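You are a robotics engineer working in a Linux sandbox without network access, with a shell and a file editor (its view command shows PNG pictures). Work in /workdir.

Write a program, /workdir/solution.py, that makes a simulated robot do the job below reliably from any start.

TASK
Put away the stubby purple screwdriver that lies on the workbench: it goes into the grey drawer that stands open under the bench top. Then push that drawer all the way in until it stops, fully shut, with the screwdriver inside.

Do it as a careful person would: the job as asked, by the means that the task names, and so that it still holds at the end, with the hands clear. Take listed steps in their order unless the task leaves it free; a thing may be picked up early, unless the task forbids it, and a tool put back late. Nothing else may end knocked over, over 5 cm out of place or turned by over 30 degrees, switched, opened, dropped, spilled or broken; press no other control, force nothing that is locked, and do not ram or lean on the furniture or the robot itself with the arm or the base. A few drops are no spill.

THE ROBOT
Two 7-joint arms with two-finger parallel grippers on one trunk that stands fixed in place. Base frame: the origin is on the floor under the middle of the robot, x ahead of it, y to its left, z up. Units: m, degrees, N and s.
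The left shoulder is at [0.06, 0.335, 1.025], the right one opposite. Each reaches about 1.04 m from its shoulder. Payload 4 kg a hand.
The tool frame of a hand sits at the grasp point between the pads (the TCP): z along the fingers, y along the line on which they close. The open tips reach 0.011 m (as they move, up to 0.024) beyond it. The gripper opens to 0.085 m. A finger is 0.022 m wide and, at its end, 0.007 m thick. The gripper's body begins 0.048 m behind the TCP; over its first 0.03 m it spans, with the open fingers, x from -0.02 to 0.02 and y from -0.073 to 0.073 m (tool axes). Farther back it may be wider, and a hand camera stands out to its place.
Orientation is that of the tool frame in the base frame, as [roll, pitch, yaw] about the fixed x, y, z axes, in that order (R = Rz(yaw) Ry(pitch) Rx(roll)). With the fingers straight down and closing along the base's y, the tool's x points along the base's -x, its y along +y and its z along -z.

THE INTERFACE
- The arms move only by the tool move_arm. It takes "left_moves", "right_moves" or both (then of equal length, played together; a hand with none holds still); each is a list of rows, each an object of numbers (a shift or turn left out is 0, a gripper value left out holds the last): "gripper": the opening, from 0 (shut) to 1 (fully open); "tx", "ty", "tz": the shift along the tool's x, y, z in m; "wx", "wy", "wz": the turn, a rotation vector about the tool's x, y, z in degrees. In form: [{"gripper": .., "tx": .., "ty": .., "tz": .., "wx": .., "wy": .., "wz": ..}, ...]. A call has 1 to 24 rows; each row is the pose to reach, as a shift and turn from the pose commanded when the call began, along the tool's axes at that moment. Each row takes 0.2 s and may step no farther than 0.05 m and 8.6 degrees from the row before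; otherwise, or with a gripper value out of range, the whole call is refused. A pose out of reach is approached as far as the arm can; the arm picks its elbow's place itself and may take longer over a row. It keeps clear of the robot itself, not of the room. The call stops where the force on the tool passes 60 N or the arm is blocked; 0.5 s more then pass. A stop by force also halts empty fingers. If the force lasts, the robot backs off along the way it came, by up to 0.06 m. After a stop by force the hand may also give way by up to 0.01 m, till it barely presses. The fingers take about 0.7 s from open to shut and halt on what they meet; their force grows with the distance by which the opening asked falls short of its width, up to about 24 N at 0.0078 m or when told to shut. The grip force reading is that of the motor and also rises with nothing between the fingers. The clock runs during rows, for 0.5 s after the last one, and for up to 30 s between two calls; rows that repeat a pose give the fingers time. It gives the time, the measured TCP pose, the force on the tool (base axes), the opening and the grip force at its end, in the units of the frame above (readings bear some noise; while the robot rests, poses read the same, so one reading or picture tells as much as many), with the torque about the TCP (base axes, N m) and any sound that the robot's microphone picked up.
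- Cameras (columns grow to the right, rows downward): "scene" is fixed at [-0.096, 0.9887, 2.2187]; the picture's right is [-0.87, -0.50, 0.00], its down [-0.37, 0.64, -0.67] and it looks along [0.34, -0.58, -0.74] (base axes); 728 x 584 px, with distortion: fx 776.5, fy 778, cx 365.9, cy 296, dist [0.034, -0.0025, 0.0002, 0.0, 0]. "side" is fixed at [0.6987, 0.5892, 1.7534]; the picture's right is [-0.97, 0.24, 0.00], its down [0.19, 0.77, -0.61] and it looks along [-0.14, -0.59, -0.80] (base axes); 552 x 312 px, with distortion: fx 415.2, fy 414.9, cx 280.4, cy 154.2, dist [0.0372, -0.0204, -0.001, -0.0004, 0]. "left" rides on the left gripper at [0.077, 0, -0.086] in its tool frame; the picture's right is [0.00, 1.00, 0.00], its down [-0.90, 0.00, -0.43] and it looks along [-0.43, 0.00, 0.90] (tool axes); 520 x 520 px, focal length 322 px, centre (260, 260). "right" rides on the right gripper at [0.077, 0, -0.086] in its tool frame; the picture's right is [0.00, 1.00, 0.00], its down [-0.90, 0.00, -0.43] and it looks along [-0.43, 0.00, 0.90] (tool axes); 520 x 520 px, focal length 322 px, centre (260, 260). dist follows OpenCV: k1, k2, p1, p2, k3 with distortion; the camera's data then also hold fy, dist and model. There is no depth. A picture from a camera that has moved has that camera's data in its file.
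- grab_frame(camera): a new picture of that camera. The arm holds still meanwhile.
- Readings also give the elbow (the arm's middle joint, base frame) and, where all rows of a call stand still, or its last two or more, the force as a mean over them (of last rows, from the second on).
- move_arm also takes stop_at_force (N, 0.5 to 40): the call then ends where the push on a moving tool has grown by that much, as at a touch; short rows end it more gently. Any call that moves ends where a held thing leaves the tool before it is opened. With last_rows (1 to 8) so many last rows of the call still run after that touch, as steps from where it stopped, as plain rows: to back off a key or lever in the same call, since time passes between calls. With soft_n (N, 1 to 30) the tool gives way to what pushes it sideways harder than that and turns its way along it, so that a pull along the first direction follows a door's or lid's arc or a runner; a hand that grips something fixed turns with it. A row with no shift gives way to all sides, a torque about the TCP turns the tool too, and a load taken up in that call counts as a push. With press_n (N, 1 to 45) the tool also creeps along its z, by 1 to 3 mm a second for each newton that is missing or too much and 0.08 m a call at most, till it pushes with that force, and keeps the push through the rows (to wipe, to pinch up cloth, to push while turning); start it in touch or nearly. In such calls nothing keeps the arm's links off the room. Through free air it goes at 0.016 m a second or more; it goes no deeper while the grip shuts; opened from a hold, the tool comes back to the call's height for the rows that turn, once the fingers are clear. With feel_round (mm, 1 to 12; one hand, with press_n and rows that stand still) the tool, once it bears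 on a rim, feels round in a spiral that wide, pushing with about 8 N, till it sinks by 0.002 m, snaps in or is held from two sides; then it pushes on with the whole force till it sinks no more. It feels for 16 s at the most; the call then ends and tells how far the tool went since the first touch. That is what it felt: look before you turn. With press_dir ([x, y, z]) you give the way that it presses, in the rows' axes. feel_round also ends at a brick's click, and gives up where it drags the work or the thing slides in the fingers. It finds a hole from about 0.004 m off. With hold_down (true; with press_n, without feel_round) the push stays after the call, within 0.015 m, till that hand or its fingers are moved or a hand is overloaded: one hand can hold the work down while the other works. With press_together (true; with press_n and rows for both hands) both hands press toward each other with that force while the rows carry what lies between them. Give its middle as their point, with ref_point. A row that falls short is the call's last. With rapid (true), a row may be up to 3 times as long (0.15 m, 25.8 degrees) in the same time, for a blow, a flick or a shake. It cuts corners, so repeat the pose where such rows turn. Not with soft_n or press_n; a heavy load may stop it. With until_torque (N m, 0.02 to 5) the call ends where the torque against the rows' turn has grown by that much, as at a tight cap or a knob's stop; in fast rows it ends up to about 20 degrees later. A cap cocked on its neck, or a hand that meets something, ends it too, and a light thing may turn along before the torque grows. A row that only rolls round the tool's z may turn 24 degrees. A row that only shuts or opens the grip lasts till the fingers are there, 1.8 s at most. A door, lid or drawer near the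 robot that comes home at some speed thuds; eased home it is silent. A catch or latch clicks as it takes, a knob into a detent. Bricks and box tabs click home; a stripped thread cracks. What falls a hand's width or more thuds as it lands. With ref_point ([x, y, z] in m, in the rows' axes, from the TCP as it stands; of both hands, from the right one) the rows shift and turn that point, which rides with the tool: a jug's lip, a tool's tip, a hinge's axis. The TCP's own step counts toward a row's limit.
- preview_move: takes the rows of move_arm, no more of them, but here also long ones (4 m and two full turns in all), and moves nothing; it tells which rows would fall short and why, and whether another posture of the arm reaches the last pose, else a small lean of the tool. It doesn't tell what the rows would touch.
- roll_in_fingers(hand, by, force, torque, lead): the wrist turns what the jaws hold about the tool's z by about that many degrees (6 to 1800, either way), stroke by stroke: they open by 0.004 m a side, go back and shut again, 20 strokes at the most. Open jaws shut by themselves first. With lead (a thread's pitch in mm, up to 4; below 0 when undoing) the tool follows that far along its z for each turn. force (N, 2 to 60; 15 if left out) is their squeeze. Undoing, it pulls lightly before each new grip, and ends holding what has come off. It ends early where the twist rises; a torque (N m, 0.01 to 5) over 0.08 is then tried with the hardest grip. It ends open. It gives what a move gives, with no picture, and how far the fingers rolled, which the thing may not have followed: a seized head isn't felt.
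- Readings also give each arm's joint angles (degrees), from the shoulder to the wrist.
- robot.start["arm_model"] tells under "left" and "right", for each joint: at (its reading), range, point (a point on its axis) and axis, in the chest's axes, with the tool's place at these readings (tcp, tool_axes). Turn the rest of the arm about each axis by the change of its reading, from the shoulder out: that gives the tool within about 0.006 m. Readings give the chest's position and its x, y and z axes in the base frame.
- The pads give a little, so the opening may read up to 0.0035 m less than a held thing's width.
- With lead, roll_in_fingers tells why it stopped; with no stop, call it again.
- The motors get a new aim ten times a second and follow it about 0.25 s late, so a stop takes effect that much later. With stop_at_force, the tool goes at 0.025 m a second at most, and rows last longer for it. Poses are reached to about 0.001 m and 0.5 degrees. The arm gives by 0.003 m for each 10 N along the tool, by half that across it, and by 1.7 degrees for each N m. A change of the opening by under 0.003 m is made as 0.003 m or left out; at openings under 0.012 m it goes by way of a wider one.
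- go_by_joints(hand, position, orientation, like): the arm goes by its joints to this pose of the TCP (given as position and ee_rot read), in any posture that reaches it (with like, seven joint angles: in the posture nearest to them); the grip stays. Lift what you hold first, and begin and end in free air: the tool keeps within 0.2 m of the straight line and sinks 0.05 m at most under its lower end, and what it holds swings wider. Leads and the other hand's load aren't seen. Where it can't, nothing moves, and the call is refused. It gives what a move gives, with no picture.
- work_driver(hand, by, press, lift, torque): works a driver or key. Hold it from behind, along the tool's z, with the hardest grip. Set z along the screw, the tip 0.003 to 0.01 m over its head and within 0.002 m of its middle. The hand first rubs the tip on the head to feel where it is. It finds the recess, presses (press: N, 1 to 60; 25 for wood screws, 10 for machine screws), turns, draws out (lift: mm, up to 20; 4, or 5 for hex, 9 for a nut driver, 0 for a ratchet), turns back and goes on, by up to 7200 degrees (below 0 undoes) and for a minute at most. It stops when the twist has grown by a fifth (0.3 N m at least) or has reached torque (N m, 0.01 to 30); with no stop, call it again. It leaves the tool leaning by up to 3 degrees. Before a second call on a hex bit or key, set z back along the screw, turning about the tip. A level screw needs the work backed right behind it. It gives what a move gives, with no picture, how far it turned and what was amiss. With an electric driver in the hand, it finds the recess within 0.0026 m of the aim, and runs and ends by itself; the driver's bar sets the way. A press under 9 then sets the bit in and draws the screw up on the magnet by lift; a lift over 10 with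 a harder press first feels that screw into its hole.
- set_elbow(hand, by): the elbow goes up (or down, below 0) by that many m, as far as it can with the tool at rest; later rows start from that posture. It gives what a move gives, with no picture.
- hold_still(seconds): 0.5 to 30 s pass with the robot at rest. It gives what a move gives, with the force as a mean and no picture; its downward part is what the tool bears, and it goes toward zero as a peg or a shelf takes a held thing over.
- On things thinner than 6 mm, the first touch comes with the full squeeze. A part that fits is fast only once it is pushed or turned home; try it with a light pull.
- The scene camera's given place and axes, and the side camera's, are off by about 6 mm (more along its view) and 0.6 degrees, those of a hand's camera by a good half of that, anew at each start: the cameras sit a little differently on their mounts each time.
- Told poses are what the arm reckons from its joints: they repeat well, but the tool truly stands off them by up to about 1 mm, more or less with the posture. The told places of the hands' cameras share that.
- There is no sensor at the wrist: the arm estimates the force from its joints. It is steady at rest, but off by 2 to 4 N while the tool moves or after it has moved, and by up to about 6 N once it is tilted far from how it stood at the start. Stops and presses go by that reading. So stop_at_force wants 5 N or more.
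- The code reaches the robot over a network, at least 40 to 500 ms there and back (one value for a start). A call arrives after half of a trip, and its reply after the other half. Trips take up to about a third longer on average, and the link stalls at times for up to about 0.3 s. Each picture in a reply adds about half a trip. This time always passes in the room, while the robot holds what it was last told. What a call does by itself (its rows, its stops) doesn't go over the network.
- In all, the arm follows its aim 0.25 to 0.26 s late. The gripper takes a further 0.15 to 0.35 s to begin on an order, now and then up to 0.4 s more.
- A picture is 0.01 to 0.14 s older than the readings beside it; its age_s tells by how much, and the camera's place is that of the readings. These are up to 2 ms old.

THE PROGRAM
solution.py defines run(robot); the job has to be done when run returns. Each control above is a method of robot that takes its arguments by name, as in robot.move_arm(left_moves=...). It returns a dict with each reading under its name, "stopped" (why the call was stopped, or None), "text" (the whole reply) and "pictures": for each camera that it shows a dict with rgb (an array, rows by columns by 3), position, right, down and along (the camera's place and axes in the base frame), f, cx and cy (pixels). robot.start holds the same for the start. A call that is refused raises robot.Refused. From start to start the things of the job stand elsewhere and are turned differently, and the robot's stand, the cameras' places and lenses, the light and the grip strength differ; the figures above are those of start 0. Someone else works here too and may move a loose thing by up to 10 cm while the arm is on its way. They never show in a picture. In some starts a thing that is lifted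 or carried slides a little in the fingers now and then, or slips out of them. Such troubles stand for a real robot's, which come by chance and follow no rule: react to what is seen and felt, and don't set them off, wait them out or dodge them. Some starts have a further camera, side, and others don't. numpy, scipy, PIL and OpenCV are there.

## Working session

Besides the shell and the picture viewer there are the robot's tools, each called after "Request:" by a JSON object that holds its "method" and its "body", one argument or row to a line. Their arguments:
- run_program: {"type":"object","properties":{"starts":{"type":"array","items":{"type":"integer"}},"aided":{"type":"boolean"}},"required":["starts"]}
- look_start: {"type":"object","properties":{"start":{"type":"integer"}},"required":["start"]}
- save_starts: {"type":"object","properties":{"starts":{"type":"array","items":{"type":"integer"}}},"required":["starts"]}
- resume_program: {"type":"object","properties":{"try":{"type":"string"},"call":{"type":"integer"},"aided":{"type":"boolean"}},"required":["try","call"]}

Start 0 reads:
time: 0.0
left_position: [0.4169, 0.1938, 1.1627]
left_ee_rot: [-180.0, 0.0, 179.9]
left_contact_force: [0.0, 0.0, 0.0]
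left_moment: [0.0, 0.0, 0.0]
left_grip_width: 0.0853
left_grasp_force: 0.0
left_joint angles: [4.5, 10.5, -20.7, 74.1, 3.7, 96.0, 155.6]
left_elbow: [0.135, 0.33, 1.4389]
right_position: [0.4213, -0.1841, 1.1547]
right_ee_rot: [-179.9, 0.2, -179.6]
right_contact_force: [0.0, 0.0, 0.0]
right_moment: [0.0, 0.0, 0.0]
right_grip_width: 0.0853
right_grasp_force: 0.1
right_joint angles: [-12.9, 15.4, -48.5, 73.8, 11.7, 95.6, 147.0]
right_elbow: [0.1629, -0.361, 1.4319]
chest position: [0.0001, -0.0, 1.0246]
chest axes: [[1.0, -0.0002, 0.0], [0.0002, 1.0, 0.0], [0.0, 0.0, 1.0]]
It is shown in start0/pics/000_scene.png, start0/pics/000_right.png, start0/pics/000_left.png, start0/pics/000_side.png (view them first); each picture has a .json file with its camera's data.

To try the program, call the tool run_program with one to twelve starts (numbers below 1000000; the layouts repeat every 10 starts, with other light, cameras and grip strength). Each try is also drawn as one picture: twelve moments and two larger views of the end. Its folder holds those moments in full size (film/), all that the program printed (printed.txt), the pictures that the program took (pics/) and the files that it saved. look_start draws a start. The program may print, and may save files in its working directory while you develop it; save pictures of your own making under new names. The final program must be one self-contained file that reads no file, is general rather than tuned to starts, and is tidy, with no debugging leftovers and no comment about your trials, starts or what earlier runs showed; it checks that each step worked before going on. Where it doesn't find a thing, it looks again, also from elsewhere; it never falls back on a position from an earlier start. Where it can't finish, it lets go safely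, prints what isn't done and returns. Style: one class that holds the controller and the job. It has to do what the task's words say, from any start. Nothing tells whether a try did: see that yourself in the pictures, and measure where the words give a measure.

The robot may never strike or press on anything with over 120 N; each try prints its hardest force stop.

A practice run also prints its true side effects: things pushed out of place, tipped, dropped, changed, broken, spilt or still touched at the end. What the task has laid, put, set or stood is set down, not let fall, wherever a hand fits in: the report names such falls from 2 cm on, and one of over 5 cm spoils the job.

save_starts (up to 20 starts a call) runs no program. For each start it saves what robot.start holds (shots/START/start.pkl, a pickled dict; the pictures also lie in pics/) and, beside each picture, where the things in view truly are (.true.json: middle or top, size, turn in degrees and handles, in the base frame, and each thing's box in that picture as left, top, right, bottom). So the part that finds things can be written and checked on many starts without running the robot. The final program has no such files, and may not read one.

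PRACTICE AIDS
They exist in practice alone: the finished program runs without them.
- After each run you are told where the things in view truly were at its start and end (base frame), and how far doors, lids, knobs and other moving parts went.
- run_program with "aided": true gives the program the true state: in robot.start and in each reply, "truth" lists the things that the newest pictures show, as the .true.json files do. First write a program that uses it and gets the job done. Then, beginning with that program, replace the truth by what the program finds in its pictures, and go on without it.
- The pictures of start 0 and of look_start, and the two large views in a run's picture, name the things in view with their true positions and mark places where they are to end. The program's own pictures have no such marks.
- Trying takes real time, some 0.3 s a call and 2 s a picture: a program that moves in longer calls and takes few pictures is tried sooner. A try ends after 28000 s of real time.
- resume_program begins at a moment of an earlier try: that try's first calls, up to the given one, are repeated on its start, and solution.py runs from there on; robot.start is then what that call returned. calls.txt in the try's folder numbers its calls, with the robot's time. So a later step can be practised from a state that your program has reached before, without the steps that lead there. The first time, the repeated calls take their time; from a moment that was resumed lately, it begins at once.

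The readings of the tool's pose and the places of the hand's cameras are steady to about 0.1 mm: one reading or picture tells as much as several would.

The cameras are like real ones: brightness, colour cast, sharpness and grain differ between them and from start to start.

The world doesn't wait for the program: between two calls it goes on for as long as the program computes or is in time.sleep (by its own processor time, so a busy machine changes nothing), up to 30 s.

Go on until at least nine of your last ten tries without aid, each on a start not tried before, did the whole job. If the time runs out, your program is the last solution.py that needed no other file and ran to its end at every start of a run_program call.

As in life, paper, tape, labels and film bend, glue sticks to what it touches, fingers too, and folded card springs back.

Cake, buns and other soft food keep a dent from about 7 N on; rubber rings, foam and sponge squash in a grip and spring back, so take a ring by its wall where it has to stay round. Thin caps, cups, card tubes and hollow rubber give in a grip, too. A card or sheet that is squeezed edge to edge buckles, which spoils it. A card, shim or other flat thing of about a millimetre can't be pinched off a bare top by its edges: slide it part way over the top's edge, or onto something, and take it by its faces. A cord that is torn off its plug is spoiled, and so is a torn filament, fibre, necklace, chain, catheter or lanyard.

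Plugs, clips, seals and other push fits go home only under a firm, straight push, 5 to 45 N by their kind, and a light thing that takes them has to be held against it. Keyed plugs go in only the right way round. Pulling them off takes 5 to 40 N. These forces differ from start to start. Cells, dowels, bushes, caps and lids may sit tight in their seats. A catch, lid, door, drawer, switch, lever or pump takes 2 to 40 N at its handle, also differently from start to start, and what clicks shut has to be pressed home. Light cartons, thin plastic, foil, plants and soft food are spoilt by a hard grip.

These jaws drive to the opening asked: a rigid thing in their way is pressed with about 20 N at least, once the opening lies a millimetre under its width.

```bash
cd /workdir; ls -laR . | head -50; cat start0/pics/*.json; nproc; free -g; python3 -c "import cv2, scipy, numpy; print(cv2.__version__, scipy.__version__, numpy.__version__)"; pip list 2>/dev/null | head -80
```

```text
.:
total 16
drwxr-xr-x  4 agent agent 4096 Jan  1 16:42 .
drwxr-xr-x 22 root  root  4096 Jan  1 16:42 ..
drwxr-xr-x  2 agent agent 4096 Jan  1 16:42 pics
drwxr-xr-x  3 agent agent 4096 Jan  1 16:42 start0

./pics:
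total 8
drwxr-xr-x 2 agent agent 4096 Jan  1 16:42 .
drwxr-xr-x 4 agent agent 4096 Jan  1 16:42 ..

./start0:
total 12
drwxr-xr-x 3 agent agent 4096 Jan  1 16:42 .
drwxr-xr-x 4 agent agent 4096 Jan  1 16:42 ..
drwxr-xr-x 2 agent agent 4096 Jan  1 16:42 pics

./start0/pics:
total 1688
drwxr-xr-x 2 agent agent   4096 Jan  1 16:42 .
drwxr-xr-x 3 agent agent   4096 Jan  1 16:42 ..
-rw-r--r-- 1 agent agent    192 Jan  1  1970 000_left.json
-rw-r--r-- 1 agent agent 345793 Jan  1  1970 000_left.png
-rw-r--r-- 1 agent agent    195 Jan  1  1970 000_right.json
-rw-r--r-- 1 agent agent 403405 Jan  1  1970 000_right.png
-rw-r--r-- 1 agent agent    273 Jan  1  1970 000_scene.json
-rw-r--r-- 1 agent agent 700469 Jan  1  1970 000_scene.png
-rw-r--r-- 1 agent agent    277 Jan  1  1970 000_side.json
-rw-r--r-- 1 agent agent 243034 Jan  1  1970 000_side.png
{"position": [0.3399, 0.1939, 1.2497], "right": [0.0014, 1.0, -0.002], "down": [0.9028, -0.0004, 0.43], "along": [0.43, -0.0024, -0.9028], "f": 321.7, "cx": 260.0, "cy": 260.0, "age_s": 0.129}{"position": [0.3434, -0.184, 1.2397], "right": [-0.007, 1.0, -0.0027], "down": [0.9016, 0.0075, 0.4325], "along": [0.4325, 0.0005, -0.9016], "f": 321.7, "cx": 260.0, "cy": 260.0, "age_s": 0.119}{"position": [-0.096, 0.9887, 2.2187], "right": [-0.8653, -0.5012, 0.0], "down": [-0.3702, 0.6392, -0.6741], "along": [0.3379, -0.5833, -0.7386], "f": 776.5, "cx": 365.9, "cy": 296.0, "fy": 778.0, "dist": [0.034, -0.0025, 0.0002, 0.0, 0], "model": "radial", "age_s": 0.107}{"position": [0.6987, 0.5892, 1.7534], "right": [-0.9719, 0.2352, 0.0], "down": [0.1873, 0.7738, -0.6051], "along": [-0.1423, -0.5881, -0.7962], "f": 415.2, "cx": 280.4, "cy": 154.2, "fy": 414.9, "dist": [0.0372, -0.0204, -0.001, -0.0004, 0], "model": "radial", "age_s": 0.106}2
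               total        used        free      shared  buff/cache   available
Mem:               3           0           3           0           0           3
Swap:              0           0           0
4.12.0 1.16.1 2.3.5
```

View /workdir/start0/pics/000_scene.png

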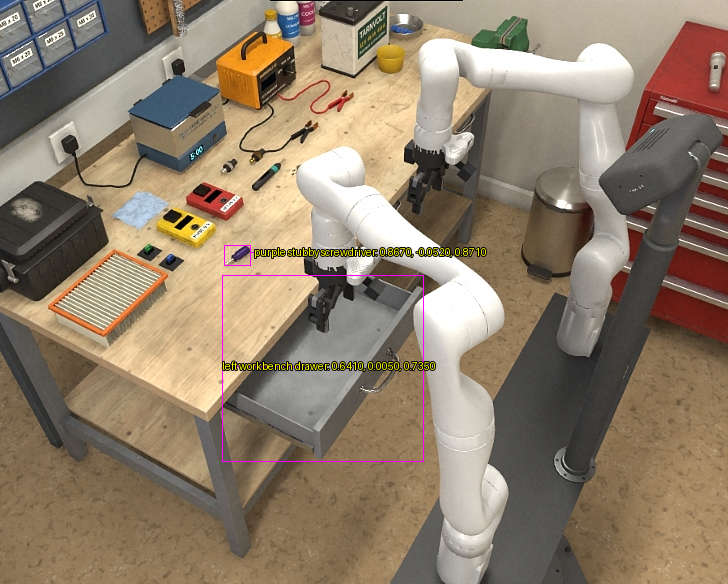

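View /workdir/start0/pics/000_right.png

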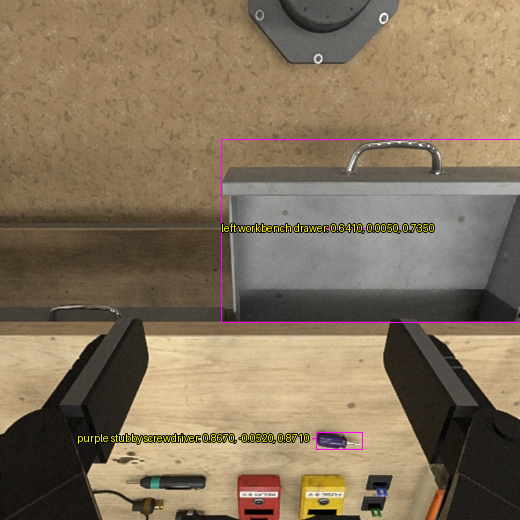

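View /workdir/start0/pics/000_left.png

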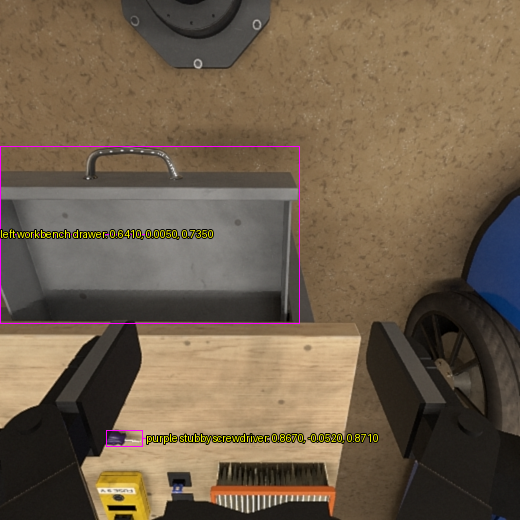

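View /workdir/start0/pics/000_side.png

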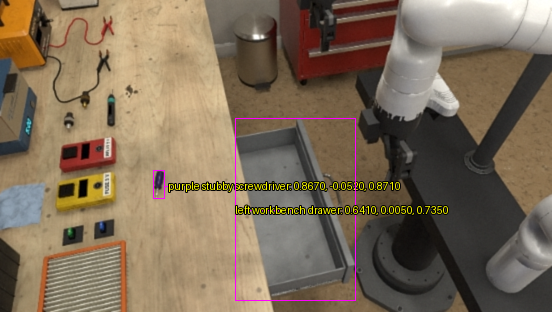

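Request:
{"method": "save_starts", "body": {
  "starts": [0,1,2,3,4,5,6,7,8,9,10,11,12,13,14,15,16,17,18,19]
}}

```text
shots/0: start.pkl, pics/000_scene.true.json, pics/000_right.true.json, pics/000_left.true.json, pics/000_side.true.json
shots/1: start.pkl, pics/000_scene.true.json, pics/000_right.true.json, pics/000_left.true.json, pics/000_side.true.json
shots/2: start.pkl, pics/000_scene.true.json, pics/000_right.true.json, pics/000_left.true.json, pics/000_side.true.json
shots/3: start.pkl, pics/000_scene.true.json, pics/000_right.true.json, pics/000_left.true.json, pics/000_side.true.json
shots/4: start.pkl, pics/000_scene.true.json, pics/000_right.true.json, pics/000_left.true.json, pics/000_side.true.json
shots/5: start.pkl, pics/000_scene.true.json, pics/000_right.true.json, pics/000_left.true.json, pics/000_side.true.json
shots/6: start.pkl, pics/000_scene.true.json, pics/000_right.true.json, pics/000_left.true.json, pics/000_side.true.json
shots/7: start.pkl, pics/000_scene.true.json, pics/000_right.true.json, pics/000_left.true.json, pics/000_side.true.json
shots/8: start.pkl, pics/000_scene.true.json, pics/000_right.true.json, pics/000_left.true.json, pics/000_side.true.json
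shots/9: start.pkl, pics/000_scene.true.json, pics/000_right.true.json, pics/000_left.true.json, pics/000_side.true.json
shots/10: start.pkl, pics/000_scene.true.json, pics/000_right.true.json, pics/000_left.true.json, pics/000_side.true.json
shots/11: start.pkl, pics/000_scene.true.json, pics/000_right.true.json, pics/000_left.true.json, pics/000_side.true.json
shots/12: start.pkl, pics/000_scene.true.json, pics/000_right.true.json, pics/000_left.true.json, pics/000_side.true.json
shots/13: start.pkl, pics/000_scene.true.json, pics/000_right.true.json, pics/000_left.true.json, pics/000_side.true.json
shots/14: start.pkl, pics/000_scene.true.json, pics/000_right.true.json, pics/000_left.true.json, pics/000_side.true.json
shots/15: start.pkl, pics/000_scene.true.json, pics/000_right.true.json, pics/000_left.true.json, pics/000_side.true.json
shots/16: start.pkl, pics/000_scene.true.json, pics/000_right.true.json, pics/000_left.true.json, pics/000_side.true.json
shots/17: start.pkl, pics/000_scene.true.json, pics/000_right.true.json, pics/000_left.true.json, pics/000_side.true.json
shots/18: start.pkl, pics/000_scene.true.json, pics/000_right.true.json, pics/000_left.true.json, pics/000_side.true.json
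shots/19: start.pkl, pics/000_scene.true.json, pics/000_right.true.json, pics/000_left.true.json, pics/000_side.true.json
```

```bash
cd /workdir; ls shots/0 shots/0/pics; cat shots/0/pics/*.true.json; python3 -c "
import pickle, numpy as np
s=pickle.load(open('shots/0/start.pkl','rb'))
for k,v in s.items():
    if k=='pictures':
        for c,p in v.items():
            print(c,{a:(b.shape if a=='rgb' else b) for a,b in p.items()})
    else: print(k,repr(v))
"
```

```text
shots/0:
pics
start.pkl

shots/0/pics:
000_left.json
000_left.png
000_left.true.json
000_right.json
000_right.png
000_right.true.json
000_scene.json
000_scene.png
000_scene.true.json
000_side.json
000_side.png
000_side.true.json
{"time_s": 0.0, "things": [{"name": "purple stubby screwdriver", "centre": [0.867, -0.052, 0.871], "size": [0.08, 0.022, 0.022], "yaw": 79.0, "tilt": 0, "foot_top_z": [0.86, 0.882], "box": [106, 430, 142, 446]}, {"name": "left workbench drawer", "centre": [0.641, 0.005, 0.735], "handles": [[0.396, 0.005, 0.758]], "moves": "slides", "axis": [-1.0, 0.0, 0.0], "now": 0.27, "shut_open": [0.0, 0.565], "box": [0, 146, 299, 323]}]}{"time_s": 0.0, "things": [{"name": "purple stubby screwdriver", "centre": [0.867, -0.052, 0.871], "size": [0.08, 0.022, 0.022], "yaw": 79.0, "tilt": 0, "foot_top_z": [0.86, 0.882], "box": [316, 432, 362, 449]}, {"name": "left workbench drawer", "centre": [0.641, 0.005, 0.735], "handles": [[0.396, 0.005, 0.758]], "moves": "slides", "axis": [-1.0, 0.0, 0.0], "now": 0.27, "shut_open": [0.0, 0.565], "box": [221, 139, 520, 322]}]}{"time_s": 0.0, "things": [{"name": "purple stubby screwdriver", "centre": [0.867, -0.052, 0.871], "size": [0.08, 0.022, 0.022], "yaw": 79.0, "tilt": 0, "foot_top_z": [0.86, 0.882], "box": [224, 245, 250, 265]}, {"name": "left workbench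 drawer", "centre": [0.641, 0.005, 0.735], "handles": [[0.396, 0.005, 0.758]], "moves": "slides", "axis": [-1.0, 0.0, 0.0], "now": 0.27, "shut_open": [0.0, 0.565], "box": [222, 275, 423, 461]}]}{"time_s": 0.0, "things": [{"name": "purple stubby screwdriver", "centre": [0.867, -0.052, 0.871], "size": [0.08, 0.022, 0.022], "yaw": 79.0, "tilt": 0, "foot_top_z": [0.86, 0.882], "box": [153, 170, 164, 198]}, {"name": "left workbench drawer", "centre": [0.641, 0.005, 0.735], "handles": [[0.396, 0.005, 0.758]], "moves": "slides", "axis": [-1.0, 0.0, 0.0], "now": 0.27, "shut_open": [0.0, 0.565], "box": [235, 118, 355, 300]}]}stopped None
text 'time: 0.0\nleft_position: [0.4169, 0.1938, 1.1627]\nleft_ee_rot: [-180.0, 0.0, 179.9]\nleft_contact_force: [0.0, 0.0, 0.0]\nleft_moment: [0.0, 0.0, 0.0]\nleft_grip_width: 0.0853\nleft_grasp_force: 0.0\nleft_joint angles: [4.5, 10.5, -20.7, 74.1, 3.7, 96.0, 155.6]\nleft_elbow: [0.135, 0.33, 1.4389]\nright_position: [0.4213, -0.1841, 1.1547]\nright_ee_rot: [-179.9, 0.2, -179.6]\nright_contact_force: [0.0, 0.0, 0.0]\nright_moment: [0.0, 0.0, 0.0]\nright_grip_width: 0.0853\nright_grasp_force: 0.1\nright_joint angles: [-12.9, 15.4, -48.5, 73.8, 11.7, 95.6, 147.0]\nright_elbow: [0.1629, -0.361, 1.4319]\nchest position: [0.0001, -0.0, 1.0246]\nchest axes: [[1.0, -0.0002, 0.0], [0.0002, 1.0, 0.0], [0.0, 0.0, 1.0]]'
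time 0.0
left_position [0.4169, 0.1938, 1.1627]
left_ee_rot [-180.0, 0.0, 179.9]
left_contact_force [0.0, 0.0, 0.0]
left_moment [0.0, 0.0, 0.0]
left_grip_width 0.0853
left_grasp_force 0.0
left_joint angles [4.5, 10.5, -20.7, 74.1, 3.7, 96.0, 155.6]
left_elbow [0.135, 0.33, 1.4389]
right_position [0.4213, -0.1841, 1.1547]
right_ee_rot [-179.9, 0.2, -179.6]
right_contact_force [0.0, 0.0, 0.0]
right_moment [0.0, 0.0, 0.0]
right_grip_width 0.0853
right_grasp_force 0.1
right_joint angles [-12.9, 15.4, -48.5, 73.8, 11.7, 95.6, 147.0]
right_elbow [0.1629, -0.361, 1.4319]
chest position [0.0001, -0.0, 1.0246]
chest axes [[1.0, -0.0002, 0.0], [0.0002, 1.0, 0.0], [0.0, 0.0, 1.0]]
scene {'position': array([-0.096 ,  0.9887,  2.2187]), 'right': array([-0.8653, -0.5012,  0.    ]), 'down': array([-0.3702,  0.6392, -0.6741]), 'along': array([ 0.3379, -0.5833, -0.7386]), 'f': 776.5, 'cx': 365.9, 'cy': 296.0, 'fy': 778.0, 'dist': array([ 0.034 , -0.0025,  0.0002,  0.    ,  0.    ]), 'model': 'radial', 'age_s': 0.107, 'rgb': (584, 728, 3)}
right {'position': array([ 0.3434, -0.184 ,  1.2397]), 'right': array([-0.007 ,  1.    , -0.0027]), 'down': array([0.9016, 0.0075, 0.4325]), 'along': array([ 4.325e-01,  5.000e-04, -9.016e-01]), 'f': 321.7, 'cx': 260.0, 'cy': 260.0, 'age_s': 0.119, 'rgb': (520, 520, 3)}
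left {'position': array([0.3399, 0.1939, 1.2497]), 'right': array([ 0.0014,  1.    , -0.002 ]), 'down': array([ 9.028e-01, -4.000e-04,  4.300e-01]), 'along': array([ 0.43  , -0.0024, -0.9028]), 'f': 321.7, 'cx': 260.0, 'cy': 260.0, 'age_s': 0.129, 'rgb': (520, 520, 3)}
side {'position': array([0.6987, 0.5892, 1.7534]), 'right': array([-0.9719,  0.2352,  0.    ]), 'down': array([ 0.1873,  0.7738, -0.6051]), 'along': array([-0.1423, -0.5881, -0.7962]), 'f': 415.2, 'cx': 280.4, 'cy': 154.2, 'fy': 414.9, 'dist': array([ 0.0372, -0.0204, -0.001 , -0.0004,  0.    ]), 'model': 'radial', 'age_s': 0.106, 'rgb': (312, 552, 3)}
arm_model {'left': {'at': [4.51, 10.54, -20.69, 74.12, 3.71, 95.97, 155.59], 'range': [[-175.0, 175.0], [-126.0, 126.0], [-175.0, 175.0], [2.0, 145.0], [-175.0, 175.0], [-117.0, 117.0], [-175.0, 175.0]], 'point': [[0.06, 0.33, -0.1284], [0.0604, 0.3354, 0.0], [0.0993, 0.3387, 0.2068], [0.1349, 0.3299, 0.4141], [0.3209, 0.2382, 0.4363], [0.4167, 0.1944, 0.4474], [0.4167, 0.1941, 0.2799]], 'axis': [[0.0, 0.0, -1.0], [0.0787, 0.9969, 0.0], [0.1823, -0.0144, 0.9831], [0.4199, 0.9053, -0.0646], [0.905, -0.4123, 0.1045], [0.4146, 0.91, -0.0002], [0.0003, -0.0003, -1.0]], 'slides': [False, False, False, False, False, False, False], 'tcp': [0.4167, 0.1941, 0.1379], 'tool_axes': [[-1.0, 0.0014, -0.0003], [0.0014, 1.0, -0.0003], [0.0003, -0.0003, -1.0]]}, 'right': {'at': [-12.86, 15.41, -48.46, 73.84, 11.68, 95.58, 147.02], 'range': [[-175.0, 175.0], [-126.0, 126.0], [-175.0, 175.0], [2.0, 145.0], [-175.0, 175.0], [-117.0, 117.0], [-175.0, 175.0]], 'point': [[0.06, -0.33, -0.1284], [0.0588, -0.3352, 0.0], [0.1119, -0.3539, 0.2028], [0.1629, -0.3612, 0.4069], [0.3324, -0.2419, 0.4288], [0.4203, -0.1837, 0.4393], [0.4207, -0.1837, 0.2718]], 'axis': [[0.0, 0.0, 1.0], [0.2225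, 0.9749, 0.0], [-0.2591, 0.0591, -0.964], [-0.556, 0.807, 0.1989], [-0.8307, -0.5479, -0.099], [-0.5504, 0.8349, -0.0026], [-0.003, 0.0011, 1.0]], 'slides': [False, False, False, False, False, False, False], 'tcp': [0.4212, -0.1839, 0.1298], 'tool_axes': [[-1.0, -0.0072, -0.003], [-0.0072, 1.0, -0.0011], [0.003, -0.0011, -1.0]]}}
```

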